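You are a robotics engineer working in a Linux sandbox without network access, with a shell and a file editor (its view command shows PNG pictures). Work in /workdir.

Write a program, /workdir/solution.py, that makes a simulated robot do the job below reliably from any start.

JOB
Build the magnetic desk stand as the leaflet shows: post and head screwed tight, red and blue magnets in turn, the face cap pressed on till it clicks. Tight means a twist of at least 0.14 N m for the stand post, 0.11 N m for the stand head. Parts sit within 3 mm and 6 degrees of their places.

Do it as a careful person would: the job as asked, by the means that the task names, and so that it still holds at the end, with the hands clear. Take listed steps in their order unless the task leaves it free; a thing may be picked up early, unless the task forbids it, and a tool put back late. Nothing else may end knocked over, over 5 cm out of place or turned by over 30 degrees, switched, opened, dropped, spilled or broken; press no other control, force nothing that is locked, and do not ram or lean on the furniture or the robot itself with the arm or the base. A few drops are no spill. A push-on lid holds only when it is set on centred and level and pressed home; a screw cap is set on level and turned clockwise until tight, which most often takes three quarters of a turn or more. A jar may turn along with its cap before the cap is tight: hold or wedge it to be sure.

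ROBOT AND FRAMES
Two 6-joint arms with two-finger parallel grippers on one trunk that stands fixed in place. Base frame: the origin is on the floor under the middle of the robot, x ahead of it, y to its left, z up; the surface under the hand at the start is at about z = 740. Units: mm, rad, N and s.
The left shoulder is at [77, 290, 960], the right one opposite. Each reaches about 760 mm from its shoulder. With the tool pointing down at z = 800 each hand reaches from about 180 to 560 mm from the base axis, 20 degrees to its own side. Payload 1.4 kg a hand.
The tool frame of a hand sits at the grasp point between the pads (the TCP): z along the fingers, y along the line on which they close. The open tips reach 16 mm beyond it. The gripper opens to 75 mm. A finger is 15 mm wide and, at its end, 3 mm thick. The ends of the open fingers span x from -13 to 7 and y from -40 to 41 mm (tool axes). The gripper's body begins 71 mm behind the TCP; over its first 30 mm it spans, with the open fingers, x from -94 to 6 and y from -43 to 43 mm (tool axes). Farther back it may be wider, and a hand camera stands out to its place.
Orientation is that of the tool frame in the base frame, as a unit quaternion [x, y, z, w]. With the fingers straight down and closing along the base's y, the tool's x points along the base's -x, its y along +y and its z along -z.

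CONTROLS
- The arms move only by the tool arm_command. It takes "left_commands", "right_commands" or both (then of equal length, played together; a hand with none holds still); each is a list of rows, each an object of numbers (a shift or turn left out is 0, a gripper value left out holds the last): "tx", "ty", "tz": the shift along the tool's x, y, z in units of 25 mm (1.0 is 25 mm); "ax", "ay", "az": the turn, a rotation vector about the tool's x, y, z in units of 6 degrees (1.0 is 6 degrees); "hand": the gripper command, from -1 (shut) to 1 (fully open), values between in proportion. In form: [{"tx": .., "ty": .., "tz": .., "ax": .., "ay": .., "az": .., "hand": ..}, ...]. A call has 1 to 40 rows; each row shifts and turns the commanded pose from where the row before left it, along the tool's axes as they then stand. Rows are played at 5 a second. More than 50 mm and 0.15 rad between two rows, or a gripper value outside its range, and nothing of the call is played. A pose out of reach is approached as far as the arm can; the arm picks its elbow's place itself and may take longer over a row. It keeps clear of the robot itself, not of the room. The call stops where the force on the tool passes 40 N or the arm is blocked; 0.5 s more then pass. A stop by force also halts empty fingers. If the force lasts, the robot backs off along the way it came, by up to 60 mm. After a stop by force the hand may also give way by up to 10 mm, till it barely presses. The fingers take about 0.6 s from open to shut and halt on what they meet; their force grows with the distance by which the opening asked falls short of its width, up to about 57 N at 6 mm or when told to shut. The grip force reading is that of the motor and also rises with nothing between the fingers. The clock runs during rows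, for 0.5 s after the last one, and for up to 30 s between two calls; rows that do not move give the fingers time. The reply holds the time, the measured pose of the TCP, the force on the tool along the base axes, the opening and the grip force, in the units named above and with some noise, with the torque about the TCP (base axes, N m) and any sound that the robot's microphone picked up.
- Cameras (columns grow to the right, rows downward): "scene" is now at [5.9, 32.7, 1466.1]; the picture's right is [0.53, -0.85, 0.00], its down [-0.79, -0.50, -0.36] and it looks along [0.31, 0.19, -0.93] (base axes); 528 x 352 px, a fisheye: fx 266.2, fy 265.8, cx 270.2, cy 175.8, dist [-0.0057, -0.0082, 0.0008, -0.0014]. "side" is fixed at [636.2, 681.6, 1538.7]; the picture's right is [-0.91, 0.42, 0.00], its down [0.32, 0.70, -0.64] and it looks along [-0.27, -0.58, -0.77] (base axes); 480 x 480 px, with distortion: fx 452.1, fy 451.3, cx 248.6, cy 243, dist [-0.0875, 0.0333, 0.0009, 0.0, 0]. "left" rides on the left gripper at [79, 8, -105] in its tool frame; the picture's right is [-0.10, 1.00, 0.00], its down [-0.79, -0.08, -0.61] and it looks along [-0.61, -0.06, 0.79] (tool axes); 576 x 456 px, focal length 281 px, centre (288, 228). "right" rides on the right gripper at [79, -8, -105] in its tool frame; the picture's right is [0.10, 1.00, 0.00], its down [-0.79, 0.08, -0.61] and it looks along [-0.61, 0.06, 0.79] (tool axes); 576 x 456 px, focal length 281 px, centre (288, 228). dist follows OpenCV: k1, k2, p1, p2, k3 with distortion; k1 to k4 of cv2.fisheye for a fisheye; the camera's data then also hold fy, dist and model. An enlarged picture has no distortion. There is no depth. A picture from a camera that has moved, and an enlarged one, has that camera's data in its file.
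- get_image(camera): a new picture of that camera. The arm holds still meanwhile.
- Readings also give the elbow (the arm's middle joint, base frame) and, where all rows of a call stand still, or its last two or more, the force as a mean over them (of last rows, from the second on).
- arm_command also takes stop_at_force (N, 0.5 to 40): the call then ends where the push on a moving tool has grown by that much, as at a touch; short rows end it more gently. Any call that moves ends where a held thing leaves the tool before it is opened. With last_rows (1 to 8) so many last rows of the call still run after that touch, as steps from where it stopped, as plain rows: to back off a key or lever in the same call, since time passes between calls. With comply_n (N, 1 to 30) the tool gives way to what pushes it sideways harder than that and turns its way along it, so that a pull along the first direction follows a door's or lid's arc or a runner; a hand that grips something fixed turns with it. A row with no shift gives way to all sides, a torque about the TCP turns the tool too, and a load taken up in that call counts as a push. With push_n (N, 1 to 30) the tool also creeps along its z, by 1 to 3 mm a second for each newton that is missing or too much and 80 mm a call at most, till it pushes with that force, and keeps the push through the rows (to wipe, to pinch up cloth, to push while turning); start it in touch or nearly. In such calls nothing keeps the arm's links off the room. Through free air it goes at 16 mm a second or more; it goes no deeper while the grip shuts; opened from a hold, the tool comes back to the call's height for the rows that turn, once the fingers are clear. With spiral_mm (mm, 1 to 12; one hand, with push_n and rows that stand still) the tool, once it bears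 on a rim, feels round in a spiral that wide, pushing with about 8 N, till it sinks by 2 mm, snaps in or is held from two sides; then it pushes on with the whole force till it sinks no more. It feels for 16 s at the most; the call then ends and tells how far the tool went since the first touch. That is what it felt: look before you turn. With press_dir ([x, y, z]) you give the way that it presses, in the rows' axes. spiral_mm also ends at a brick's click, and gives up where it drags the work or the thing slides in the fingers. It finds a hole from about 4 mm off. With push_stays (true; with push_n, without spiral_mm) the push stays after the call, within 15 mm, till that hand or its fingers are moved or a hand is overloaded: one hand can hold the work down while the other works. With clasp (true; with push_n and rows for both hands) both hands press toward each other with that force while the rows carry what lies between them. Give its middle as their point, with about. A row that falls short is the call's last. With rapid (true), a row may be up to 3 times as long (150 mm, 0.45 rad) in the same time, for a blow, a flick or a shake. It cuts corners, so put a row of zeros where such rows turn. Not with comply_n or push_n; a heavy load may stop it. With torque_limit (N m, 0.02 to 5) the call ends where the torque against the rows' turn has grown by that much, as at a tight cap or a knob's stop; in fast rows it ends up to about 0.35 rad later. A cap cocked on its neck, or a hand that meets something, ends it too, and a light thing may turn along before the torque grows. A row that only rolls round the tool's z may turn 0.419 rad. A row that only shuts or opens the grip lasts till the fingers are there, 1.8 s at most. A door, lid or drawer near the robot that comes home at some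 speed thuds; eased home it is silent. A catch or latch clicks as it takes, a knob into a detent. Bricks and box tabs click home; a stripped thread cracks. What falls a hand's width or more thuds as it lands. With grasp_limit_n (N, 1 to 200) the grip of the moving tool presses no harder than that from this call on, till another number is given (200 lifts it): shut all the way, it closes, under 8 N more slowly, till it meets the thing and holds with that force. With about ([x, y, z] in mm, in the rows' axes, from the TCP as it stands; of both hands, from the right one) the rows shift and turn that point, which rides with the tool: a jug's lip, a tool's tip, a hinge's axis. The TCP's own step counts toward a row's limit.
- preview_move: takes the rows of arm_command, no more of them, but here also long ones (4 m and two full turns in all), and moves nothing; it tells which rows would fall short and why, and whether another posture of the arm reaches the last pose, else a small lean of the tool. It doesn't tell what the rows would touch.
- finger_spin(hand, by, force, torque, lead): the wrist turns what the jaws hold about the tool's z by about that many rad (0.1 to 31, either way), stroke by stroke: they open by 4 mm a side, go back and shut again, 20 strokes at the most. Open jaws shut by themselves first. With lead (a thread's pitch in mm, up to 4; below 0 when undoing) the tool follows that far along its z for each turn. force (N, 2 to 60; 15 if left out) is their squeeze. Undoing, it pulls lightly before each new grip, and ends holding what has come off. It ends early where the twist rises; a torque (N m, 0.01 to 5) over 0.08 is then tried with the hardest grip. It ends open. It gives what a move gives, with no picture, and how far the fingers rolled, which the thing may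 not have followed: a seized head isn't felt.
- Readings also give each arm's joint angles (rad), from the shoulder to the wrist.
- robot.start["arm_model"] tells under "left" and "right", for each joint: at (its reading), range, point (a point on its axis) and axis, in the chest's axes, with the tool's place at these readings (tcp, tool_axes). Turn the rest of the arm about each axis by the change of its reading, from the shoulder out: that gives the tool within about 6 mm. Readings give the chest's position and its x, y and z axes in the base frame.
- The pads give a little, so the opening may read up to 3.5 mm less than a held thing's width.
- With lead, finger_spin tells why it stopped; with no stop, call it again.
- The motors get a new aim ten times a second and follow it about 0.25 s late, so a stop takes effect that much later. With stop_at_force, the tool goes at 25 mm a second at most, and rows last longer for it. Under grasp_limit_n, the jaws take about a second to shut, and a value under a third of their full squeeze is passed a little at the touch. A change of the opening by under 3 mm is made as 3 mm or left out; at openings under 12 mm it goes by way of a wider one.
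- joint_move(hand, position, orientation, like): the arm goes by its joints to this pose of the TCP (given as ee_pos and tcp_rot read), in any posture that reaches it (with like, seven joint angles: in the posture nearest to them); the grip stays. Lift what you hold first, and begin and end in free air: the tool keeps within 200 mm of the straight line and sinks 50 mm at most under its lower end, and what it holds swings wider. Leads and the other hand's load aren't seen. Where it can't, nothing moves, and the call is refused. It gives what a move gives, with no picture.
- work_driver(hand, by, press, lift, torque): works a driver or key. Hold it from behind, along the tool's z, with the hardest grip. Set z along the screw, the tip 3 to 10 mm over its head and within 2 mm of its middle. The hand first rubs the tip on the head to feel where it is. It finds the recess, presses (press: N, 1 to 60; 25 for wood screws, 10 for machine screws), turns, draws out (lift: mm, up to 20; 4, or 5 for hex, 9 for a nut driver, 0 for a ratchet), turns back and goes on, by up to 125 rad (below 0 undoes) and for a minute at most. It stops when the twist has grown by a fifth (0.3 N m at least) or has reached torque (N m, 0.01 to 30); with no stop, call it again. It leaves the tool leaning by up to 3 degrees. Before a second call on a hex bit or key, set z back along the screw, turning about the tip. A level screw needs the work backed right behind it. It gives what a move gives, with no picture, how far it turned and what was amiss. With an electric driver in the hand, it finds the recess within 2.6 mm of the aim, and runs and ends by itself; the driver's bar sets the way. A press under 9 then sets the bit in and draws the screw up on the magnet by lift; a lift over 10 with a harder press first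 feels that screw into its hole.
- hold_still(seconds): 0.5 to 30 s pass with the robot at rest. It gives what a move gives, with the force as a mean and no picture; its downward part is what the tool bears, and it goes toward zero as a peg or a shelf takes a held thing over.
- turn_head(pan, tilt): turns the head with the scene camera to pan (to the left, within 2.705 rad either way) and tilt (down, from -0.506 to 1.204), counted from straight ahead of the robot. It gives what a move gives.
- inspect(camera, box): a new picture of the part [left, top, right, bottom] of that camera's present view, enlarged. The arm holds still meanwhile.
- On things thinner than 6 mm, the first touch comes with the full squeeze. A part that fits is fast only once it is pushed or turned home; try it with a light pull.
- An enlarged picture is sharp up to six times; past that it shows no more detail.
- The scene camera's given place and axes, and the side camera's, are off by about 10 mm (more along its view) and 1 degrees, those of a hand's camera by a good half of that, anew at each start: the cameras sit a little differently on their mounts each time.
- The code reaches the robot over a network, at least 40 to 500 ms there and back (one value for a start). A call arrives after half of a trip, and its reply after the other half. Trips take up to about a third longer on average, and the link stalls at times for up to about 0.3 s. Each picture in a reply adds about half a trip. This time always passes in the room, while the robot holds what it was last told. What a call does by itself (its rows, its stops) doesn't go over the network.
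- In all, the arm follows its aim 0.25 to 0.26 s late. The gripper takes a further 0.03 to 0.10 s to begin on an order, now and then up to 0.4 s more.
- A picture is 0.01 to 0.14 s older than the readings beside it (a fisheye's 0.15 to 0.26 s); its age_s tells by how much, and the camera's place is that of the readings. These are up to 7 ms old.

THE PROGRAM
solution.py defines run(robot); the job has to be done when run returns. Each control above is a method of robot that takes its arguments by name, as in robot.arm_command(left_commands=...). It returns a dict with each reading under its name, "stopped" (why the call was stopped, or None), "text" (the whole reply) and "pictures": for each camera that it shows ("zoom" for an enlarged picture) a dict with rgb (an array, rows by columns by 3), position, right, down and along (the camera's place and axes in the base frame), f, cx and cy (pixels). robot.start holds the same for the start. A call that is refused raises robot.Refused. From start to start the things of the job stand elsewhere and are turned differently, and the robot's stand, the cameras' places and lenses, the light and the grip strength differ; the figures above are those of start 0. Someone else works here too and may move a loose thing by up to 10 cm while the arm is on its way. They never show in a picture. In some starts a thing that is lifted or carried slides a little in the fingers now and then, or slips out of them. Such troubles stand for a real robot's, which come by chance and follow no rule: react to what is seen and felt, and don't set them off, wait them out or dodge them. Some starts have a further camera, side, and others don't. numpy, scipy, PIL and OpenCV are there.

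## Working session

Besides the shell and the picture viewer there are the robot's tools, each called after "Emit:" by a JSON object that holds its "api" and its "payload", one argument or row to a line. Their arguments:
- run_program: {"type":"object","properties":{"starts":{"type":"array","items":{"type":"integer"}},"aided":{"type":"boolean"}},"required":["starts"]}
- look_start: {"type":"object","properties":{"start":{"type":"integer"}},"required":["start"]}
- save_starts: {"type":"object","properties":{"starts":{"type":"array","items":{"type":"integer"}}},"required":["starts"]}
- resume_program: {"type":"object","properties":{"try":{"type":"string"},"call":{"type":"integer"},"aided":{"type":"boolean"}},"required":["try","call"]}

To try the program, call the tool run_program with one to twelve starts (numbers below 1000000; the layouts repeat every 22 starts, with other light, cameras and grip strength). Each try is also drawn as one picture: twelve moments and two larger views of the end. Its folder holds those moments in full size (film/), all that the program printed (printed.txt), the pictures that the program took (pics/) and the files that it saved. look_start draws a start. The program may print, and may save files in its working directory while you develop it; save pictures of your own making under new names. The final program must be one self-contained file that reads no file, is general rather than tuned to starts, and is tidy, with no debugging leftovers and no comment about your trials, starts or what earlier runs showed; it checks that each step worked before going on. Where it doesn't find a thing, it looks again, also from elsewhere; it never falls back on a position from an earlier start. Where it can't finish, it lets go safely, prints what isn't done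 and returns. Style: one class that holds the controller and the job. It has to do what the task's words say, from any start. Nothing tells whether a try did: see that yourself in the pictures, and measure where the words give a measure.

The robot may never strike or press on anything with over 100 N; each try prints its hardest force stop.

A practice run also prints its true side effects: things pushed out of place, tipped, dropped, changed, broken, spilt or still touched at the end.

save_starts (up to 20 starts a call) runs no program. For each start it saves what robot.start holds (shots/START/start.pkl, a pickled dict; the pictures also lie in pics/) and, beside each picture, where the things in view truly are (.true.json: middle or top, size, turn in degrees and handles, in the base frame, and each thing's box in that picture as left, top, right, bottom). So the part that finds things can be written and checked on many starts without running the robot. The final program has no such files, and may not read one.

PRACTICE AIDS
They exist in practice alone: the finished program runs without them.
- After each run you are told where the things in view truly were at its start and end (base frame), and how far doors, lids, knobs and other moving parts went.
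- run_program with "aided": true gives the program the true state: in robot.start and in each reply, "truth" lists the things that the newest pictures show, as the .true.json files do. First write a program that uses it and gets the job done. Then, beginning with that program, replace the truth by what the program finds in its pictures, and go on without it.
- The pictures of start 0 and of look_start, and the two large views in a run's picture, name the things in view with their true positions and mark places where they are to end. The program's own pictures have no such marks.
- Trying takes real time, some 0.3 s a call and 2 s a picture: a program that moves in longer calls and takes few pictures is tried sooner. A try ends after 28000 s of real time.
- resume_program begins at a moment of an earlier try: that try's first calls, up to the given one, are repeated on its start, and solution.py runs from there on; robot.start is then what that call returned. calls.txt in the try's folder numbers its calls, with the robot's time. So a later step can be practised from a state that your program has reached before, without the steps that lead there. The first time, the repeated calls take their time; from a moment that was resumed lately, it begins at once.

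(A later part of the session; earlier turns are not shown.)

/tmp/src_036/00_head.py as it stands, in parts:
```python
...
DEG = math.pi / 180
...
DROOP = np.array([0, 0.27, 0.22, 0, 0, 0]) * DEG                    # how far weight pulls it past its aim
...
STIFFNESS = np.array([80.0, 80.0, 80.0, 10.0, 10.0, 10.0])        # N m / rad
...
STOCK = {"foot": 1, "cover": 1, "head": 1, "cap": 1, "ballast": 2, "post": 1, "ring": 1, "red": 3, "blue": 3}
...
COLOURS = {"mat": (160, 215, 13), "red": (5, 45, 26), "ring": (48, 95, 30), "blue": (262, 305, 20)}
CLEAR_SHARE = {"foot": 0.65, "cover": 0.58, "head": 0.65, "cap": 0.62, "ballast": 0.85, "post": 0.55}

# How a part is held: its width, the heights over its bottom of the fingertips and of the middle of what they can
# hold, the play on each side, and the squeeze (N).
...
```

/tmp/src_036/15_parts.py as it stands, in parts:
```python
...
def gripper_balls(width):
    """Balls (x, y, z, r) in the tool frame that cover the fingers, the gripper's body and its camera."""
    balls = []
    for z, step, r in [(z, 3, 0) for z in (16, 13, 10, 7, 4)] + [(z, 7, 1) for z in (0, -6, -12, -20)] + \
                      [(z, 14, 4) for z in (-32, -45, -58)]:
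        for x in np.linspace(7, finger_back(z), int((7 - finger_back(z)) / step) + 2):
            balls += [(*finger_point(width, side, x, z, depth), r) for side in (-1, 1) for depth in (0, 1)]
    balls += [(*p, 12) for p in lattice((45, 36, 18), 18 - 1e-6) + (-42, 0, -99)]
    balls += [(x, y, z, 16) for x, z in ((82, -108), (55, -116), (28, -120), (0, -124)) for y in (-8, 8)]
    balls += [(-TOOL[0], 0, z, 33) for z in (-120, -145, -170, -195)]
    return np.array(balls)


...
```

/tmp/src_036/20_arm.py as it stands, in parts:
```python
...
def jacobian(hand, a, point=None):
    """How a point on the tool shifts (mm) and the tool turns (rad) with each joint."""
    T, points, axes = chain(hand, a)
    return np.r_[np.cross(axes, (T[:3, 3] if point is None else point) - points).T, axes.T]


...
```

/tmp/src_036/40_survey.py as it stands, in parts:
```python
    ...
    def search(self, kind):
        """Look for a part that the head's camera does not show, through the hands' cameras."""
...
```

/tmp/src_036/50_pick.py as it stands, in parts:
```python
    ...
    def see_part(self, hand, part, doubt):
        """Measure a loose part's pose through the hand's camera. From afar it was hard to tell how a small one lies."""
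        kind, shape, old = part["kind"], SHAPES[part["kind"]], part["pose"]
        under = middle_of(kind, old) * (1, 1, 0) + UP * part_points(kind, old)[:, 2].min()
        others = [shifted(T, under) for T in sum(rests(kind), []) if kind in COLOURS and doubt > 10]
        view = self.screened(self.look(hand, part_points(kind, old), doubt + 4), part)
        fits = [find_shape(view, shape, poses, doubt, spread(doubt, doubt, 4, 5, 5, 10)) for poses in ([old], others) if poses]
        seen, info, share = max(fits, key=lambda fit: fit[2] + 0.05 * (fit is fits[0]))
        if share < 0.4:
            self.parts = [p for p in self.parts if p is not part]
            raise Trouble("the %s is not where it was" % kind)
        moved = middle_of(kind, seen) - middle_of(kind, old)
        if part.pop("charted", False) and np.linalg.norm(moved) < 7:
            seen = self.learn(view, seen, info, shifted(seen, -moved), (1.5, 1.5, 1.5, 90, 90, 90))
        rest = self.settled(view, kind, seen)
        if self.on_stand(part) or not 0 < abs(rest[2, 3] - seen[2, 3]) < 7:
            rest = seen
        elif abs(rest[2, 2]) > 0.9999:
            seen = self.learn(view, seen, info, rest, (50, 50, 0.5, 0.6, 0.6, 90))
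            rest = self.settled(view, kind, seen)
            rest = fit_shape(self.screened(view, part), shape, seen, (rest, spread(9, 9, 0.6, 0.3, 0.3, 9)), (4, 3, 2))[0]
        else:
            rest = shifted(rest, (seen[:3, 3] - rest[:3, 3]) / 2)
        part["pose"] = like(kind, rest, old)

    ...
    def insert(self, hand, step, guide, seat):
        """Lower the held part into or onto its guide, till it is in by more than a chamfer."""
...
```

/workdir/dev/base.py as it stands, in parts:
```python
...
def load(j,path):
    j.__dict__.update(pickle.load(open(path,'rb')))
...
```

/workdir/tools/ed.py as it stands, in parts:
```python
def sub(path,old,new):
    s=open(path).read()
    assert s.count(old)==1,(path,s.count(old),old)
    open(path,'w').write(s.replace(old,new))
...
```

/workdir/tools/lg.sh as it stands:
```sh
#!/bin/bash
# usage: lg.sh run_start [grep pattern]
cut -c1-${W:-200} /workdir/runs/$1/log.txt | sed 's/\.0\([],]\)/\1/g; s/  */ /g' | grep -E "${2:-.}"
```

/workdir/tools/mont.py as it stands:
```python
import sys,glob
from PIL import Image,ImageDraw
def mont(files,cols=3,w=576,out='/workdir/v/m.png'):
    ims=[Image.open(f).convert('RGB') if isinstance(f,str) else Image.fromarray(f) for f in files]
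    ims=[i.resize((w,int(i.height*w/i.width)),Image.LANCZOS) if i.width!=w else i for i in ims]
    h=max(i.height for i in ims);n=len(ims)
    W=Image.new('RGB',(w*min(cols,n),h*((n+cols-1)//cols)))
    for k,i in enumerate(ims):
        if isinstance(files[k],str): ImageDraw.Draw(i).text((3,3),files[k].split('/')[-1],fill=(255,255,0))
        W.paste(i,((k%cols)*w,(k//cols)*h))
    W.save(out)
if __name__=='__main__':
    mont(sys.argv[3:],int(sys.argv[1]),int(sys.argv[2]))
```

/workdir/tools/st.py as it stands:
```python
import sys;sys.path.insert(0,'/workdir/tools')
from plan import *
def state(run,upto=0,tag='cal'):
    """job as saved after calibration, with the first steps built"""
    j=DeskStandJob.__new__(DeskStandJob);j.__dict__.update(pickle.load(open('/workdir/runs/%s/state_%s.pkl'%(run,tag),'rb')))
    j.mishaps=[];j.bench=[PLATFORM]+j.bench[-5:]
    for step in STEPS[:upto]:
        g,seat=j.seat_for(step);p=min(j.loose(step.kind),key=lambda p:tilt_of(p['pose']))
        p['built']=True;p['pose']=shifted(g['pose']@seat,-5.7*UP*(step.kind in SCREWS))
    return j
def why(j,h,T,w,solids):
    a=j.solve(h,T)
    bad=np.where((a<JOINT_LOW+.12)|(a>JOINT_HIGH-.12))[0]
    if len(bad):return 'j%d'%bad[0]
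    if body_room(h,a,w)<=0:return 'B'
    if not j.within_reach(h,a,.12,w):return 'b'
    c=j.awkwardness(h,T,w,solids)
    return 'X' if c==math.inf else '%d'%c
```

```bash
cd /workdir && python3 tools/mont.py 3 420 runs/036_start37/v/022.jpg runs/036_start37/v/048.jpg runs/036_start37/v/054.jpg runs/036_start37/v/056.jpg runs/036_start37/v/060.jpg runs/036_start37/v/064.jpg; cat > tools/shares.py <<'E'
import glob,pickle,collections,re
import numpy as np
D=collections.defaultdict(list)
for f in sorted(glob.glob('/workdir/runs/03[4-9]*/log.txt')+glob.glob('/workdir/runs/04*/log.txt')):
    for l in open(f):
        m=re.match(r'\s*(see|watch|SITS|TROUBLE)',l)
        if m:
            seg=re.search(r' v\d+ ((?:[a-z]+ \d\.\d\d ?)+)',l)
            if seg:
                for k,v in re.findall(r'([a-z]+) (\d\.\d\d)',seg.group(1)):D[m.group(1),k].append(float(v))
for k in sorted(D):print(k,len(D[k]),np.sort(D[k])[:4],np.median(D[k]))
E
python3 tools/shares.py
```

```text
('SITS', 'ballast') 30 [0.8  0.81 0.81 0.81] 0.885
('SITS', 'cap') 10 [0.71 0.72 0.73 0.74] 0.75
('SITS', 'cover') 14 [0.47 0.51 0.52 0.55] 0.57
('SITS', 'foot') 72 [0.33 0.45 0.46 0.49] 0.73
('SITS', 'head') 95 [0.62 0.69 0.69 0.7 ] 0.85
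('SITS', 'post') 27 [0.68 0.69 0.73 0.75] 0.82
('SITS', 'red') 72 [0.55 0.57 0.6  0.64] 0.76
('SITS', 'ring') 14 [0.66 0.67 0.67 0.69] 0.715
('SITS', 'stand') 167 [0.43 0.47 0.5  0.52] 0.74
('TROUBLE', 'ballast') 3 [0.12 0.16 0.26] 0.16
('TROUBLE', 'cap') 13 [0.66 0.67 0.67 0.68] 0.68
('TROUBLE', 'cover') 11 [0.59 0.6  0.6  0.61] 0.62
('TROUBLE', 'foot') 24 [0.76 0.76 0.77 0.77] 0.78
('TROUBLE', 'head') 15 [0.13 0.78 0.8  0.81] 0.82
('TROUBLE', 'other') 11 [0.92 0.92 0.92 0.92] 0.92
('TROUBLE', 'post') 2 [0.28 0.29] 0.28500000000000003
('TROUBLE', 'red') 55 [0.12 0.12 0.12 0.12] 0.74
('TROUBLE', 'ring') 2 [0.85 0.87] 0.86
('TROUBLE', 'stand') 33 [0.13 0.25 0.32 0.37] 0.77
('see', 'ballast') 62 [0.66 0.68 0.68 0.68] 0.795
('see', 'cap') 24 [0.68 0.68 0.69 0.7 ] 0.735
('see', 'cover') 48 [0.47 0.48 0.48 0.48] 0.54
('see', 'head') 36 [0.75 0.75 0.76 0.79] 0.85
('see', 'post') 28 [0.42 0.42 0.42 0.42] 0.575
('see', 'red') 251 [0.27 0.31 0.33 0.34] 0.78
('see', 'ring') 33 [0.68 0.7  0.7  0.73] 0.78
('watch', 'ballast') 94 [0.63 0.65 0.66 0.67] 0.86
('watch', 'cap') 56 [0.63 0.65 0.66 0.66] 0.725
('watch', 'cover') 172 [0.49 0.5  0.5  0.5 ] 0.6
('watch', 'foot') 395 [0.36 0.37 0.37 0.42] 0.77
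('watch', 'head') 343 [0.39 0.4  0.4  0.41] 0.84
('watch', 'post') 86 [0.49 0.56 0.57 0.6 ] 0.79
('watch', 'red') 247 [0.55 0.55 0.56 0.56] 0.79
('watch', 'ring') 83 [0.66 0.76 0.76 0.78] 0.85
('watch', 'stand') 738 [0.38 0.39 0.39 0.4 ] 0.73
```

View /workdir/v/m.png

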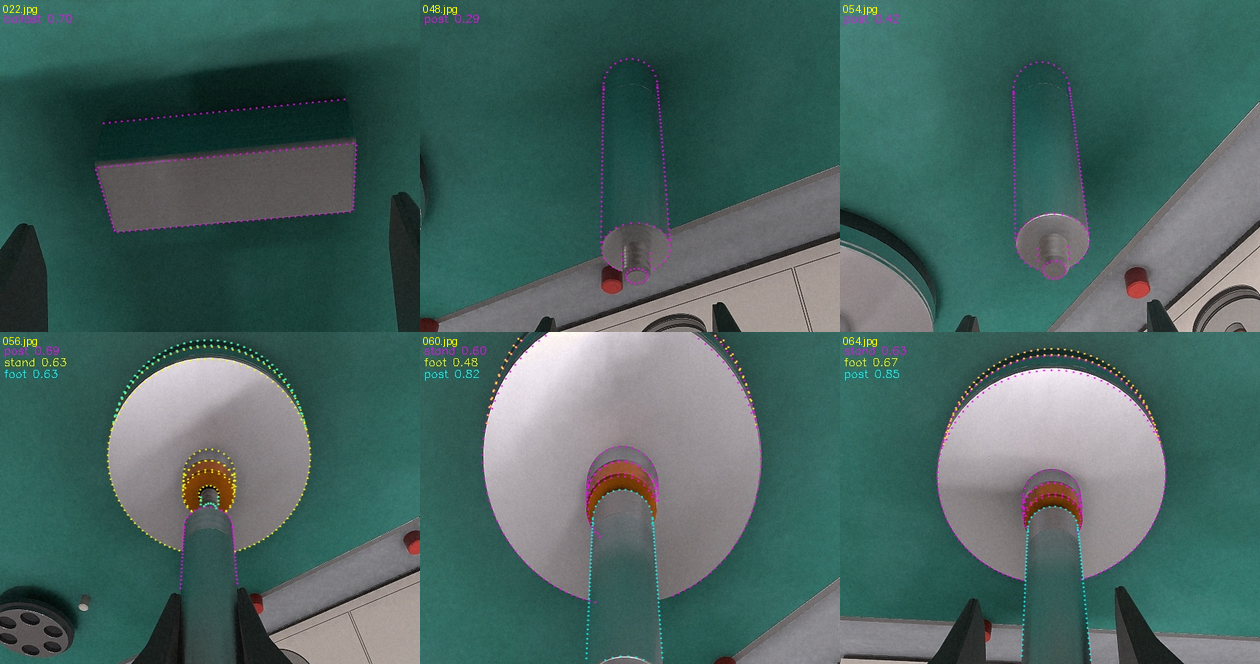

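```bash
cd /workdir && python3 - <<'E'
import sys;sys.path.insert(0,'tools')
from ed import *
sub('src/00_head.py','''CLEAR_SHARE = {''','''
# The share of a part's edges that shows it for sure from afar, and the least that will do from near by.
CLEAR_SHARE = {''')
sub('src/00_head.py','''"ballast": 0.85, "post": 0.55}
''','''"ballast": 0.85, "post": 0.55}
LEAST_SHARE = {**dict.fromkeys(STOCK, 0.4), "cover": 0.35, "post": 0.2}     # the post's sides mirror the mat
''')
sub('src/50_pick.py','''        if share < 0.4:
            self.parts''','''        if share < LEAST_SHARE[kind]:
            self.parts''')
sub('src/15_parts.py','''    balls += [(x, y, z, 16) for x''','''    balls += [(-97, y, -72, 12) for y in (-30, -10, 10, 30)]
    balls += [(x, y, z, 16) for x''')
E
./build.sh dev/base.py dev/t8.py && (timeout 560 python3 tools/odd.py '(0,)' 15:blue 2:head 5:red 14:blue > /tmp/o1.txt 2>&1 & timeout 560 python3 tools/odd.py '(2,)' 6:red 6:blue 12:red 12:blue 6:cap 8:cap 11:cap 6:cover > /tmp/o2.txt 2>&1; wait); cut -c1-170 /tmp/o1.txt /tmp/o2.txt
```

```text
== 15 cal0 blue [ 238. -185.  746.] tilt 90
  detour c29 right: [ 240 -185] y-5 p-14 c15 -> [305  11] y85 p-14 c5 17s
  detour c31 right: [304   0] y85 p50 c19 -> [ 449 -208] y-40 p-27 c1 7s
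  direct c21 right: [ 443 -206] y19 p20 c0 -> [452  -2] y29 p20 c16
== 2 cal0 head [244.  94. 746.] tilt 37
  detour c-23 left: [234  94] y0 p-10 c1 -> [443 394] y0 p-10 c0 9s
  direct c1 left: [436 394] y0 p42 c0 -> [445 114] y-30 p5 c0
== 5 cal0 red [236. 150. 746.] tilt 90
  detour c31 right: [242 150] y4 p-9 c20 -> [386 -75] y4 p-9 c5 15s
  detour c31 right: [372 -76] y4 p50 c20 -> [306 -10] y90 p-27 c0 8s
  direct c11 left: [305 -14] y-59 p10 c1 -> [436  49] y-40 p9 c9
== 14 cal0 blue [236. -43. 746.] tilt 90
  detour c30 left: [240 -43] y-1 p-15 c15 -> [464 294] y-1 p-15 c5 17s
  detour c31 left: [451 294] y-1 p45 c13 -> [304   8] y-109 p-32 c2 8s
  direct c21 right: [304  12] y50 p19 c0 -> [452  -2] y29 p20 c16
== 6 cal2 red [386. 123. 746.] tilt 90
  detour c30 left: [378 123] y-1 p44 c13 -> [453 232] y70 p-32 c2 5s
  direct c20 left: [445 228] y-10 p34 c1 -> [587  51] y-25 p35 c9
== 6 cal2 blue [390.  11. 746.] tilt 90
  detour c43 left: [380  11] y-1 p49 c20 -> [454 231] y59 p-28 c1 6s
  direct c43 left: [444 227] y0 p40 c0 -> [600  58] y3 p40 cX
== 12 cal2 red [ 462. -299.  752.] tilt 0
  direct c17 right: [ 456 -298] y0 p29 c1 -> [538 -53] y34 p29 c9
== 12 cal2 blue [348. -18. 746.] tilt 90
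  detour c33 left: [326 -17] y0 p50 c20 -> [393 -97] y-150 p-39 c5 6s
  direct c30 right: [396 -95] y30 p35 c0 -> [555 -46] y64 p35 c19
== 6 cal2 cap [ 721. -224.  747.] tilt 14
  detour c40 right: [ 715 -225] y9 p41 c17 -> [445 219] y50 p54 c21 2s
  direct c11 left: [445 228] y-10 p35 c2 -> [586  69] y-25 p35 c0
== 8 cal2 cap [ 563. -191.  749.] tilt 17
  direct c10 right: [ 562 -190] y0 p17 c0 -> [438 112] y54 p34 c0
== 11 cal2 cap [ 560. -311.  749.] tilt 18
  direct c7 right: [ 563 -310] y0 p7 c2 -> [438 -35] y34 p25 c0
== 6 cal2 cover [581. 417. 752.] tilt 14
  direct c9 left: [577 423] y20 p20 c0 -> [588  68] y-19 p25 c1
```

Emit:
{"api": "run_program", "payload": {
  "starts": [28,30,33,35,38]
}}

```text
start 28: the program ran to its end; ended at 2202 s after 1092 calls; force stops 0; side effects: none; picture: runs/037_start28/film.png
truly, at the start (base frame, mm): ballast weight middle [445.0, 235.0, 759.0], turned -87.0 degrees; ballast weight middle [510.0, 235.0, 759.0], turned -94.0 degrees; foot cover middle [569.0, 453.0, 764.0], turned 141.0 degrees; trim ring middle [465.0, 365.0, 757.0], turned -90.0 degrees; red magnet middle [457.0, -37.0, 758.0], turned 111.0 degrees; blue magnet middle [675.0, -92.0, 758.0], turned 127.0 degrees; red magnet middle [380.0, 156.0, 746.0], turned 88.0 degrees; blue magnet middle [384.0, 44.0, 746.0], turned 88.0 degrees; red magnet middle [500.0, -166.0, 758.0], turned -90.0 degrees; blue magnet middle [440.0, -166.0, 758.0], turned -90.0 degrees; stand post middle [615.0, 235.0, 800.0], turned -90.0 degrees; stand head middle [595.0, -24.0, 763.0], turned 178.0 degrees; face cap middle [711.0, -191.0, 755.0], turned 77.0 degrees; desk stand pallet middle [540.0, 100.0, 751.0], turned -90.0 degrees; stand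 foot middle [580.0, 100.0, 780.0], turned -90.0 degrees
truly, at the end (base frame, mm): ballast weight middle [558.0, 94.0, 763.0], turned -99.0 degrees; ballast weight middle [603.0, 88.0, 763.0], turned -99.0 degrees; foot cover middle [581.0, 91.0, 774.0], turned 85.0 degrees; trim ring middle [581.0, 90.0, 792.0], turned -142.0 degrees; red magnet middle [577.0, 73.0, 907.0], turned 129.0 degrees; blue magnet middle [564.0, 86.0, 907.0], turned 124.0 degrees; red magnet middle [568.0, 103.0, 907.0], turned -36.0 degrees; blue magnet middle [585.0, 108.0, 907.0], turned -152.0 degrees; red magnet middle [599.0, 97.0, 907.0], turned -60.0 degrees; blue magnet middle [594.0, 79.0, 907.0], turned -33.0 degrees; stand post middle [581.0, 91.0, 845.0], turned -122.0 degrees; stand head middle [581.0, 91.0, 894.0], turned 167.0 degrees; face cap middle [581.0, 91.0, 909.0], turned 116.0 degrees
The desk stand is built.

start 30: the program ran to its end; ended at 1872 s after 916 calls; force stops 0; side effects: none; picture: runs/037_start30/film.png
truly, at the start (base frame, mm): ballast weight middle [295.0, 285.0, 759.0], turned -87.0 degrees; ballast weight middle [360.0, 285.0, 759.0], turned -94.0 degrees; foot cover middle [415.0, 457.0, 764.0], turned 61.0 degrees; trim ring middle [315.0, 415.0, 757.0], turned -90.0 degrees; red magnet middle [537.0, -30.0, 758.0], turned -101.0 degrees; blue magnet middle [347.0, -32.0, 758.0], turned -16.0 degrees; red magnet middle [266.0, 8.0, 758.0], turned 21.0 degrees; blue magnet middle [295.0, 131.0, 758.0], turned -137.0 degrees; red magnet middle [350.0, -116.0, 758.0], turned -90.0 degrees; blue magnet middle [290.0, -116.0, 758.0], turned -90.0 degrees; stand post middle [465.0, 285.0, 800.0], turned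 -90.0 degrees; stand head middle [437.0, -68.0, 763.0], turned 129.0 degrees; face cap middle [553.0, -158.0, 756.0], turned 153.0 degrees; desk stand pallet middle [390.0, 150.0, 751.0], turned -90.0 degrees; stand foot middle [430.0, 150.0, 780.0], turned -90.0 degrees; desk stand leaflet middle [689.0, 240.0, 873.0], turned -95.0 degrees
truly, at the end (base frame, mm): ballast weight middle [384.0, 234.0, 763.0], turned -177.0 degrees; ballast weight middle [386.0, 188.0, 763.0], turned -177.0 degrees; foot cover middle [385.0, 211.0, 774.0], turned -84.0 degrees; trim ring middle [384.0, 211.0, 792.0], turned 137.0 degrees; red magnet middle [370.0, 200.0, 907.0], turned -88.0 degrees; blue magnet middle [387.0, 193.0, 907.0], turned 42.0 degrees; red magnet middle [401.0, 203.0, 907.0], turned 67.0 degrees; blue magnet middle [368.0, 218.0, 907.0], turned -39.0 degrees; red magnet middle [382.0, 228.0, 907.0], turned -46.0 degrees; blue magnet middle [398.0, 221.0, 907.0], turned -82.0 degrees; stand post middle [384.0, 211.0, 845.0], turned 141.0 degrees; stand head middle [384.0, 211.0, 894.0], turned 67.0 degrees; face cap middle [384.0, 211.0, 909.0], turned -149.0 degrees; stand foot middle [384.0, 211.0, 780.0], turned -177.0 degrees; desk stand pallet middle [390.0, 152.0, 751.0], turned -90.0 degrees
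The desk stand is built.

start 33: the program ran to its end; ended at 2892 s after 1292 calls; force stops 0; side effects: none; picture: runs/037_start33/film.png
truly, at the start (base frame, mm): ballast weight middle [295.0, 135.0, 759.0], turned -87.0 degrees; ballast weight middle [360.0, 135.0, 759.0], turned -94.0 degrees; foot cover middle [455.0, 265.0, 764.0], turned -90.0 degrees; trim ring middle [315.0, 265.0, 757.0], turned -90.0 degrees; red magnet middle [295.0, 63.0, 758.0], turned 163.0 degrees; blue magnet middle [397.0, -246.0, 758.0], turned -23.0 degrees; red magnet middle [259.0, -195.0, 758.0], turned 69.0 degrees; blue magnet middle [343.0, -133.0, 758.0], turned 144.0 degrees; red magnet middle [350.0, -266.0, 758.0], turned -90.0 degrees; blue magnet middle [290.0, -266.0, 758.0], turned -90.0 degrees; stand post middle [465.0, 135.0, 800.0], turned -90.0 degrees; stand head middle [258.0, -105.0, 763.0], turned 119.0 degrees; face cap middle [551.0, -278.0, 757.0], turned 41.0 degrees; desk stand pallet middle [390.0, 0.0, 751.0], turned -90.0 degrees; stand foot middle [430.0, 0.0, 780.0], turned -90.0 degrees; blue t-shirt middle [557.0, 603.0, 784.0], its own corners (two of the hem, then the upper outer ends) [[463.0, 595.0, 743.0], [567.0, 621.0, 742.0], [476.0, 478.0, 752.0], [489.0, 662.0, 741.0]], the middle of its top edge [666.0, 571.0, 744.0], 12% lying open
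truly, at the end (base frame, mm): ballast weight middle [406.0, 11.0, 763.0], turned -99.0 degrees; ballast weight middle [452.0, 4.0, 763.0], turned -99.0 degrees; foot cover middle [430.0, 8.0, 774.0], turned -139.0 degrees; trim ring middle [430.0, 7.0, 792.0], turned -131.0 degrees; red magnet middle [445.0, 17.0, 907.0], turned 171.0 degrees; blue magnet middle [446.0, 0.0, 907.0], turned 44.0 degrees; red magnet middle [414.0, 15.0, 907.0], turned 87.0 degrees; blue magnet middle [429.0, 25.0, 907.0], turned -154.0 degrees; red magnet middle [431.0, -11.0, 907.0], turned -119.0 degrees; blue magnet middle [415.0, -3.0, 907.0], turned -80.0 degrees; stand post middle [430.0, 7.0, 845.0], turned -130.0 degrees; stand head middle [430.0, 7.0, 894.0], turned 124.0 degrees; face cap middle [430.0, 7.0, 909.0], turned 70.0 degrees; blue t-shirt middle [557.0, 603.0, 784.0], its own corners (two of the hem, then the upper outer ends) [[463.0, 595.0, 743.0], [567.0, 621.0, 742.0], [476.0, 478.0, 752.0], [489.0, 662.0, 741.0]], the middle of its top edge [666.0, 571.0, 744.0], 12% lying open
The desk stand is built.

start 35: the program ran to its end; ended at 2157 s after 1033 calls; force stops 0; side effects: none; picture: runs/037_start35/film.png
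truly, at the start (base frame, mm): ballast weight middle [395.0, 235.0, 759.0], turned -87.0 degrees; ballast weight middle [460.0, 235.0, 759.0], turned -94.0 degrees; foot cover middle [534.0, 410.0, 764.0], turned 35.0 degrees; trim ring middle [415.0, 365.0, 757.0], turned -90.0 degrees; red magnet middle [613.0, -61.0, 758.0], turned -76.0 degrees; blue magnet middle [657.0, 29.0, 746.0], turned -169.0 degrees; red magnet middle [626.0, -32.0, 758.0], turned 173.0 degrees; blue magnet middle [486.0, -58.0, 758.0], turned 108.0 degrees; red magnet middle [450.0, -166.0, 758.0], turned -90.0 degrees; blue magnet middle [390.0, -166.0, 758.0], turned -90.0 degrees; stand post middle [565.0, 235.0, 800.0], turned -90.0 degrees; stand head middle [389.0, -94.0, 763.0], turned -161.0 degrees; face cap middle [588.0, -209.0, 760.0], turned -140.0 degrees; desk stand pallet middle [490.0, 100.0, 751.0], turned -90.0 degrees; stand foot middle [530.0, 100.0, 780.0], turned -90.0 degrees
truly, at the end (base frame, mm): ballast weight middle [498.0, 105.0, 763.0], turned -97.0 degrees; ballast weight middle [544.0, 99.0, 763.0], turned -97.0 degrees; foot cover middle [522.0, 102.0, 774.0], turned -15.0 degrees; trim ring middle [521.0, 102.0, 792.0], turned -139.0 degrees; red magnet middle [516.0, 85.0, 907.0], turned -67.0 degrees; blue magnet middle [527.0, 119.0, 907.0], turned 174.0 degrees; red magnet middle [539.0, 105.0, 907.0], turned -137.0 degrees; blue magnet middle [504.0, 98.0, 907.0], turned 95.0 degrees; red magnet middle [510.0, 116.0, 907.0], turned -62.0 degrees; blue magnet middle [534.0, 88.0, 907.0], turned -42.0 degrees; stand post middle [522.0, 102.0, 845.0], turned -129.0 degrees; stand head middle [522.0, 102.0, 894.0], turned -138.0 degrees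; face cap middle [522.0, 102.0, 909.0], turned -105.0 degrees
The desk stand is built.

start 38: the program ran to its end; ended at 1909 s after 918 calls; force stops 0; side effects: none; picture: runs/037_start38/film.png
truly, at the start (base frame, mm): ballast weight middle [245.0, 135.0, 759.0], turned -87.0 degrees; ballast weight middle [310.0, 135.0, 759.0], turned -94.0 degrees; foot cover middle [389.0, 311.0, 764.0], turned -31.0 degrees; trim ring middle [265.0, 265.0, 757.0], turned -90.0 degrees; red magnet middle [222.0, -95.0, 758.0], turned 101.0 degrees; blue magnet middle [479.0, -48.0, 758.0], turned -162.0 degrees; red magnet middle [347.0, -133.0, 758.0], turned 59.0 degrees; blue magnet middle [326.0, -248.0, 758.0], turned 17.0 degrees; red magnet middle [300.0, -266.0, 758.0], turned -90.0 degrees; blue magnet middle [240.0, -266.0, 758.0], turned -90.0 degrees; stand post middle [415.0, 135.0, 800.0], turned -90.0 degrees; stand head middle [446.0, -104.0, 763.0], turned 77.0 degrees; face cap middle [461.0, -299.0, 760.0], turned -174.0 degrees; desk stand pallet middle [340.0, 0.0, 751.0], turned -90.0 degrees; stand foot middle [380.0, 0.0, 780.0], turned -90.0 degrees; desk stand leaflet middle [638.0, 128.0, 873.0], turned -94.0 degrees
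truly, at the end (base frame, mm): ballast weight middle [403.0, 8.0, 763.0], turned -102.0 degrees; ballast weight middle [360.0, 17.0, 763.0], turned -103.0 degrees; foot cover middle [381.0, 12.0, 774.0], turned -75.0 degrees; trim ring middle [382.0, 11.0, 792.0], turned -133.0 degrees; red magnet middle [398.0, 19.0, 907.0], turned 175.0 degrees; blue magnet middle [365.0, 3.0, 907.0], turned -156.0 degrees; red magnet middle [367.0, 22.0, 907.0], turned 75.0 degrees; blue magnet middle [397.0, 2.0, 907.0], turned 73.0 degrees; red magnet middle [380.0, -6.0, 907.0], turned -54.0 degrees; blue magnet middle [383.0, 30.0, 907.0], turned 8.0 degrees; stand post middle [382.0, 12.0, 845.0], turned -125.0 degrees; stand head middle [382.0, 12.0, 894.0], turned 116.0 degrees; face cap middle [382.0, 12.0, 909.0], turned -114.0 degrees; blue t-shirt middle [507.0, 603.0, 784.0], its own corners (two of the hem, then the upper outer ends) [[413.0, 595.0, 743.0], [517.0, 621.0, 742.0], [426.0, 478.0, 752.0], [439.0, 662.0, 741.0]], the middle of its top edge [616.0, 571.0, 744.0], 12% lying open
The desk stand is built.
```

```bash
cd /workdir; for s in 28 30 33 35 38; do echo == $s; W=160 tools/lg.sh 037_start$s 'TROUBLE|!call|SETDOWN'; done; W=220 tools/lg.sh 037_start30 'stroke|BUILT [45]'
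```

```text
== 28
SETDOWN left [451.37 383.42 753.22] # 766
SETDOWN left [451.43 383.31 752. ] # 872
SETDOWN right [431.49 183.3 752. ] # 953
SETDOWN right [431.56 -56.7 752. ] # 1030
 !call 1088 arm_command None ['heard: snap']
== 30
 !call 912 arm_command None ['heard: snap']
== 33
 !call 85 arm_command stopped in row 9 (left hand): the held thing left the tool; the commanded pose is now the measured one ['stopped in row 9 (left hand): th
TROUBLE the arm did not get there: stopped in row 9 (left hand): the held thing left the tool; the commanded pose is now the measured one v23 ballast 0.81
TROUBLE the fingers did not close on the red v114 red 0.81
TROUBLE the red is not where it was v118 red 0.34
TROUBLE the fingers did not close on the red v122 red 0.83
TROUBLE the fingers did not close on the red v126 red 0.81
TROUBLE the red does not go in v137 red 0.68 stand 0.73 head 0.85
SETDOWN right [311.38 -17.68 752. ] # 1052
 !call 1146 arm_command stopped in row 10 (left hand): the held thing left the tool; the commanded pose is now the measured one ['heard: thud', 'stopped in row
TROUBLE the arm did not get there: stopped in row 10 (left hand): the held thing left the tool; the commanded pose is now the measured one v154 red 0.70
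 !call 1288 arm_command None ['heard: snap']
== 35
TROUBLE the ballast is not where it was v27 ballast 0.20
TROUBLE the red does not go in v123 red 0.73 stand 0.59 head 0.64
SETDOWN right [358.6 11.25 752. ] # 816
SETDOWN left [460.28 290.65 752. ] # 951
 !call 1016 arm_command None ['heard: snap']
== 38
TROUBLE the head is not where it was v73 head 0.08
 !call 914 arm_command None ['heard: snap']
strokes 16.00 left [ 10. 30.55 -69.45]
strokes -3.00 right [40. 93.85 8.85]
 stroke 99 p15 4 4 5 /12 Fz 14 cop -7,37 -16,19 -25,6 b [ 0.4 -0.2] at [461.2 161.6] left 4.6 # 248
 stroke 99 p15 5 5 6 /11 Fz 14 cop -4,25 2,11 -15,29 b [ 0.8 -0.5] at [460.5 162.2] left 4.2 # 256
 stroke 99 p15 7 4 1 /11 Fz 15 cop 8,-2 5,21 -5,18 b [ 0.8 -0.6] at [460.6 162.8] left 3.8 # 265
 stroke 99 p15 3 7 9 /11 Fz 14 cop 4,11 10,23 -4,17 b [ 0.8 -0.6] at [460.5 163.9] left 3.5 # 274
 stroke 99 p15 9 4 7 /11 Fz 14 cop -6,3 10,5 -6,24 b [ 0.7 -0.7] at [460.7 165.1] left 3.2 # 284
 stroke 99 p15 5 4 1 /11 Fz 13 cop -24,14 4,9 -10,19 b [ 0.7 -0.7] at [460.3 165.4] left 2.9 # 293
 stroke 99 p15 3 8 7 /11 Fz 13 cop 2,7 19,5 1,29 b [ 0.7 -0.7] at [462.3 165.3] left 2.5 # 301
 stroke 99 p15 3 6 5 /11 Fz 13 cop -6,7 4,12 6,23 b [ 0.7 -0.7] at [461. 166.8] left 2.2 # 310
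 stroke 99 p15 4 6 5 /11 Fz 14 cop -26,12 -15,3 -3,26 b [ 0.7 -0.8] at [460.5 167.3] left 1.9 # 321
 stroke 99 p15 7 7 8 /11 Fz 14 cop -15,10 14,-5 -2,19 b [ 0.6 -0.8] at [460.5 168.1] left 1.6 # 330
 stroke 99 p15 7 4 10 /11 Fz 12 cop -18,6 11,1 2,31 b [ 0.6 -0.8] at [460.5 168.8] left 1.3 # 339
 stroke 100 p15 7 4 3 5 5 7 5 7 3 /11 Fz 14 cop 1,29 -9,2 14,10 b [ 0.7 -0.8] at [461.1 169.5] left 0.9 # 354
 stroke 100 p15 5 6 9 6 7 8 7 6 5 /11 Fz 14 cop 0,30 0,-2 22,30 b [ 0.7 -0.7] at [460.8 171.1] left 0.6 # 369
 stroke 100 p15 8 8 2 3 7 8 7 1 4 /12 Fz 14 cop -17,24 0,4 8,22 b [ 0.7 -0.7] at [460.4 172.2] left 0.4 # 385
 stroke 60 p15 3 7 5 12 27 27 /12 Fz 12 cop 2,28 -6,14 -7,0 10,0 8,20 b [ 0.9 -0.5] at [460.4 173.4] left 0.0 # 396
 stroke 9 p22 22 29 36 /29 Fz 18 cop -9,9 -4,5 -9,4 b [ 0.9 -0.5] at [459.7 173.4] left 0.2 # 405
BUILT 4 post # 408
strokes 16.00 left [ 10. 32.37 -67.63]
strokes -7.50 right [45. 89.68 14.68]
 stroke 99 p15 4 3 6 /12 Fz 11 cop 14,40 8,56 15,79 b [ 0.8 -0.6] at [460.5 174.4] left 4.3 # 449
 stroke 99 p15 4 6 7 /12 Fz 12 cop -13,36 1,42 1,59 b [ 0.7 -0.7] at [459.6 175.8] left 4.0 # 458
 stroke 99 p15 6 2 6 /12 Fz 10 cop -21,38 29,28 23,84 b [ 0.7 -0.7] at [459.4 176.4] left 3.7 # 469
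 stroke 99 p15 7 5 8 /12 Fz 15 cop -19,31 5,36 -8,59 b [ 0.7 -0.7] at [459.2 177.4] left 3.3 # 480
 stroke 99 p15 3 8 8 /12 Fz 12 cop -7,34 17,53 6,72 b [ 0.7 -0.7] at [458.8 178.5] left 3.0 # 489
 stroke 99 p15 5 7 8 /12 Fz 12 cop 3,40 19,59 7,65 b [ 0.7 -0.7] at [458. 179.6] left 2.8 # 498
 stroke 99 p15 5 4 8 /12 Fz 14 cop 6,46 27,49 -1,53 b [ 0.7 -0.7] at [454.9 183. ] left 2.3 # 507
 stroke 99 p15 3 5 7 /12 Fz 13 cop -21,32 -1,36 2,67 b [ 0.7 -0.7] at [451.4 186. ] left 2.1 # 517
 stroke 99 p15 6 4 6 /12 Fz 14 cop -17,31 -3,45 0,51 b [ 0.7 -0.7] at [450.6 187.9] left 1.6 # 527
 stroke 99 p15 11 3 5 /12 Fz 11 cop -7,53 12,50 14,71 b [ 0.7 -0.7] at [450.3 189.2] left 1.1 # 536
 stroke 100 p15 4 5 7 7 10 10 8 5 8 /12 Fz 11 cop -20,48 0,40 10,53 b [ 0.6 -0.8] at [448.2 191.5] left 0.9 # 551
 stroke 100 p15 5 5 9 8 9 10 7 11 8 /12 Fz 14 cop 5,63 21,48 13,58 b [ 0.6 -0.8] at [445.2 195.3] left 0.6 # 567
 stroke 100 p15 6 9 8 8 5 7 10 8 6 /12 Fz 13 cop -19,57 6,47 11,63 b [ 0.6 -0.8] at [435.3 202.4] left 0.3 # 586
 stroke 100 p15 4 5 6 8 11 7 8 5 8 /12 Fz 12 cop -30,48 11,51 7,47 b [ 0.6 -0.8] at [429.3 208.1] left -0.1 # 603
 stroke 36 p22 4 2 6 8 7 7 14 9 7 6 5 7 /26 Fz 20 cop -37,42 -16,33 -10,34 b [ 0.9 -0.5] at [418.8 214.9] left -0.3 # 623
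 stroke 36 p22 8 6 7 6 3 8 3 10 8 9 8 4 /26 Fz 19 cop -15,33 -6,22 -14,30 b [ 0.9 -0.5] at [418.5 216.2] left -0.4 # 641
 stroke 36 p22 9 9 7 5 6 3 8 5 5 2 7 7 /26 Fz 18 cop -25,15 -12,7 -10,20 b [ 0.9 -0.5] at [418.4 217.1] left -0.5 # 659
 stroke 36 p22 11 5 4 9 11 11 15 18 17 20 23 20 /26 Fz 18 cop -16,16 -10,27 -9,27 b [ 0.9 -0.5] at [418.2 217.9] left -0.5 # 677
 stroke 6 p22 27 23 /24 Fz 19 cop -17,10 -18,6 b [ 0.9 -0.4] at [417.5 218.3] left -0.8 # 685
BUILT 5 head # 688
strokes 15.00 left [ 10. 37.49 -62.51]
strokes -9.50 right [ 55. 100.08 15.08]
```

```bash
cd /workdir && for s in 28 33 35 38; do echo == $s; W=220 tools/lg.sh 037_start$s 'stroke' | awk '/^strokes/ && $2>10 {print} /^ stroke/ {n++; if(n%6==0||/p22/)print}' | sed 's/ # .*//'; done; cat > tools/walk4.py <<'E'
import sys,re;sys.path.insert(0,'/workdir/tools')
from st import *
run=sys.argv[1]
WR=pickle.load(open('/workdir/runs/%s/wr.pkl'%run,'rb'));S=pickle.load(open('/workdir/runs/%s/state_cal.pkl'%run,'rb'))
idx=[i for i,w in enumerate(WR) if w[3][2]>8]
groups=[i for i in idx if i-1 not in idx]
for g in [groups[int(k)] for k in sys.argv[2:]]:
  for i in range(g-2,g+5):
    h,aim,a,F,M,_=WR[i];tau=jacobian(h,a).T@np.r_[np.array(F)/1000,M]
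    print(i,'da',((a-WR[g-2][2])/DEG).round(1),'daim',((aim-WR[g-2][2])/DEG).round(1),'tau',tau.round(1)[:5],'Kd',((a-aim-DROOP)*STIFFNESS).round(1)[:5])
E
python3 tools/walk4.py 037_start30 20 | sed 's/  */ /g'
```

```text
== 28
 stroke 99 p15 3 4 7 /13 Fz 14 cop -55,4 -1,-7 9,21 b [-0. -0.5] at [574.7 99.9] left 2.5
 stroke 100 p15 4 4 5 5 5 11 10 10 6 /13 Fz 14 cop -49,43 22,-12 21,9 b [ 0.2 -0.5] at [573.9 98.4] left 0.4
 stroke 36 p22 3 4 5 8 7 9 4 6 3 8 8 13 /29 Fz 20 cop 10,0 0,1 0,-1 b [-0.2 -0.4] at [574.8 96.5] left -0.8
 stroke 21 p22 9 9 19 22 22 31 36 /29 Fz 21 cop 2,-4 -24,2 -2,5 6,5 b [-0.1 -0.4] at [574. 97.1] left -1.0
 stroke 90 p15 6 9 7 /12 Fz 14 cop -1,-16 9,-8 14,-1 b [-0. -0.3] at [575.7 97. ] left 5.3
 stroke 90 p15 6 8 3 /13 Fz 16 cop -13,-16 24,-13 -1,-3 b [-0.3 -0.2] at [575.1 95.2] left 3.1
 stroke 90 p15 9 8 9 /13 Fz 14 cop -21,2 27,1 -10,11 b [-0.3 -0.3] at [575. 94.1] left 1.2
 stroke 24 p22 22 18 22 24 26 25 28 35 /27 Fz 20 cop 14,-7 -39,2 -8,0 21,6 b [-0. -0.3] at [573.8 92.9] left 0.3
== 33
strokes 16.00 left [ 10. 13.02 -86.98]
strokes 12.50 right [ 15. 87.65 -12.35]
 stroke 100 p15 5 1 6 /11 Fz 11 cop -3,4 22,6 37,50 b [ 0.2 -1. ] at [455.4 7.4] left 2.6
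 stroke 100 p15 4 0 4 4 3 4 5 6 4 /10 Fz 12 cop 11,20 -7,-27 37,22 b [ 0.3 -0.9] at [457. 10.5] left 0.6
 stroke 36 p22 5 7 7 11 3 8 4 5 6 7 8 15 /27 Fz 21 cop 17,0 -5,3 4,4 b [ 0.3 -0.9] at [461.2 10.4] left -0.4
 stroke 15 p22 16 18 25 25 35 /27 Fz 18 cop -15,10 -15,5 -7,1 0,-2 5,0 b [ 0.4 -0.9] at [459.4 12.6] left -0.5
strokes 13.50 left [ 15. 13.87 -86.13]
 stroke 100 p15 9 6 5 /12 Fz 14 cop -46,15 12,0 -10,-14 b [0.1 0.2] at [457.7 10.7] left 4.0
 stroke 100 p15 6 8 10 /12 Fz 15 cop -24,-6 22,3 -6,-8 b [0.2 0.2] at [456. 10.7] left 1.8
 stroke 100 p15 5 4 5 5 3 5 9 2 3 /12 Fz 14 cop -36,44 10,-28 1,-17 b [ 0.1 -0.3] at [454.1 10. ] left -0.4
 stroke 36 p22 3 7 6 5 5 7 4 5 6 6 11 14 /25 Fz 22 cop -35,-19 -4,-11 1,-2 b [-0.6 0.1] at [453.4 9.5] left -0.4
 stroke 33 p22 16 14 21 23 24 22 19 22 22 27 33 /25 Fz 20 cop -28,13 -20,11 5,2 7,5 b [ 0.1 -0.3] at [453.3 8.7] left -0.6
== 35
strokes 13.50 left [ 15. 27.59 -72.41]
 stroke 99 p15 6 6 7 /12 Fz 14 cop -22,-9 38,-10 20,-3 b [ 0.1 -0.2] at [514.2 113.3] left 2.9
 stroke 100 p15 7 10 6 11 4 2 7 4 9 /12 Fz 14 cop -29,34 -22,-34 8,6 b [0.3 0.3] at [513.1 112.7] left 0.7
 stroke 6 p22 37 37 /29 Fz 17 cop -8,-10 -11,-4 b [0.5 0.5] at [512.1 113.3] left -0.2
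strokes 11.00 left [ 20. 27.4 -72.6]
 stroke 99 p15 5 9 7 /12 Fz 15 cop -27,-7 19,-19 0,-20 b [-0.1 0.1] at [511.8 113.8] left 4.6
 stroke 99 p15 8 5 8 /12 Fz 13 cop -37,16 21,2 21,16 b [0.1 0.1] at [510.8 111.9] left 2.5
 stroke 100 p15 6 2 4 11 1 5 2 5 6 /12 Fz 13 cop -18,-16 -27,-21 11,-12 b [-0.3 0.1] at [509.6 110. ] left 0.4
 stroke 24 p22 18 24 19 23 22 22 23 34 /26 Fz 19 cop -47,17 -1,2 -11,-4 23,-8 b [0. 0.1] at [509.1 109.1] left -0.0
== 38
strokes 16.00 left [ 10. 6.33 -93.67]
strokes 15.00 right [10. 94.78 -5.22]
 stroke 99 p15 6 5 7 /12 Fz 14 cop -16,-7 13,0 -3,17 b [ 0.4 -0.9] at [371.4 10.7] left 3.6
 stroke 99 p15 7 6 3 /12 Fz 12 cop -16,1 2,-9 6,27 b [ 0.1 -1. ] at [374. 12.4] left 1.4
 stroke 6 p22 32 38 /28 Fz 15 cop -11,6 -5,2 b [ 0.5 -0.9] at [375. 13.5] left 0.6
strokes 15.00 left [ 10. 7.98 -92.02]
strokes 16.00 right [10. 94.94 -5.06]
 stroke 100 p15 3 2 4 /12 Fz 13 cop -6,12 16,-5 10,59 b [1. 0.3] at [372.2 17.5] left 4.1
 stroke 100 p15 4 7 4 /11 Fz 13 cop 1,24 17,3 19,50 b [1. 0.2] at [370.6 19.4] left 2.2
 stroke 100 p15 4 5 7 5 5 6 8 7 5 /11 Fz 14 cop 14,17 12,-11 12,0 b [1. 0.1] at [369. 21.4] left 0.2
 stroke 21 p22 16 21 19 23 20 22 31 /26 Fz 21 cop 33,-44 0,-8 -22,1 -3,5 b [0.4 0.1] at [369.6 20.9] left -0.3
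strokes 15.00 left [ 10. 8.22 -91.78]
strokes 13.50 right [15. 95.79 -4.21]
397 da [0. 0. 0. 0. 0. 0.] daim [ 0.2 -0.3 -0.2 -0.8 -0.5 0.4] tau [ 0.1 -0. -0. -0. 0. ] Kd [-0.2 0. 0. 0.1 0.1]
398 da [-0. -0. 0. -0.2 -0. -0. ] daim [ 0.2 -0.3 -0.2 0. 0. 0. ] tau [0.1 0. 0.1 0.2 0.1] Kd [-0.3 -0. 0. -0. -0. ]
399 da [-1.1 0.2 0.4 -3.3 -4. 31.8] daim [-0.8 3.5 3.7 -0.7 -2.8 33.9] tau [-0.7 -5.3 -4. -0.5 -0.2] Kd [-0.4 -5. -5. -0.4 -0.2]
400 da [-2.2 0.2 0.4 -3.6 -9.1 63.9] daim [-1.7 3.4 2.8 -1.7 -7.3 66. ] tau [-1.4 -3.9 -2.5 -0.1 -0.6] Kd [-0.7 -4.9 -3.7 -0.3 -0.3]
401 da [ -2.7 0.2 0.2 -0.8 -14.5 96.2] daim [ -2.5 3.5 1.8 -0.7 -14.7 98.1] tau [-1. -4.6 -2.3 0.6 -0.1] Kd [-0.3 -5. -2.5 -0. 0. ]
402 da [ -2.7 0. 0. -0.7 -14.5 96.3] daim [ -2.5 -0. -0. -0.8 -14.5 96.2] tau [-0.5 -1.5 -0.7 0.2 -0. ] Kd [-0.3 -0.3 -0.2 0. -0. ]
403 da [ -2.7 0. 0. -0.7 -14.4 96.3] daim [ -2.5 -0.2 -0.2 -0.7 -14.5 96.3] tau [-0.1 0.5 0.8 0.4 -0.1] Kd [-0.4 0. -0. 0. 0. ]
```

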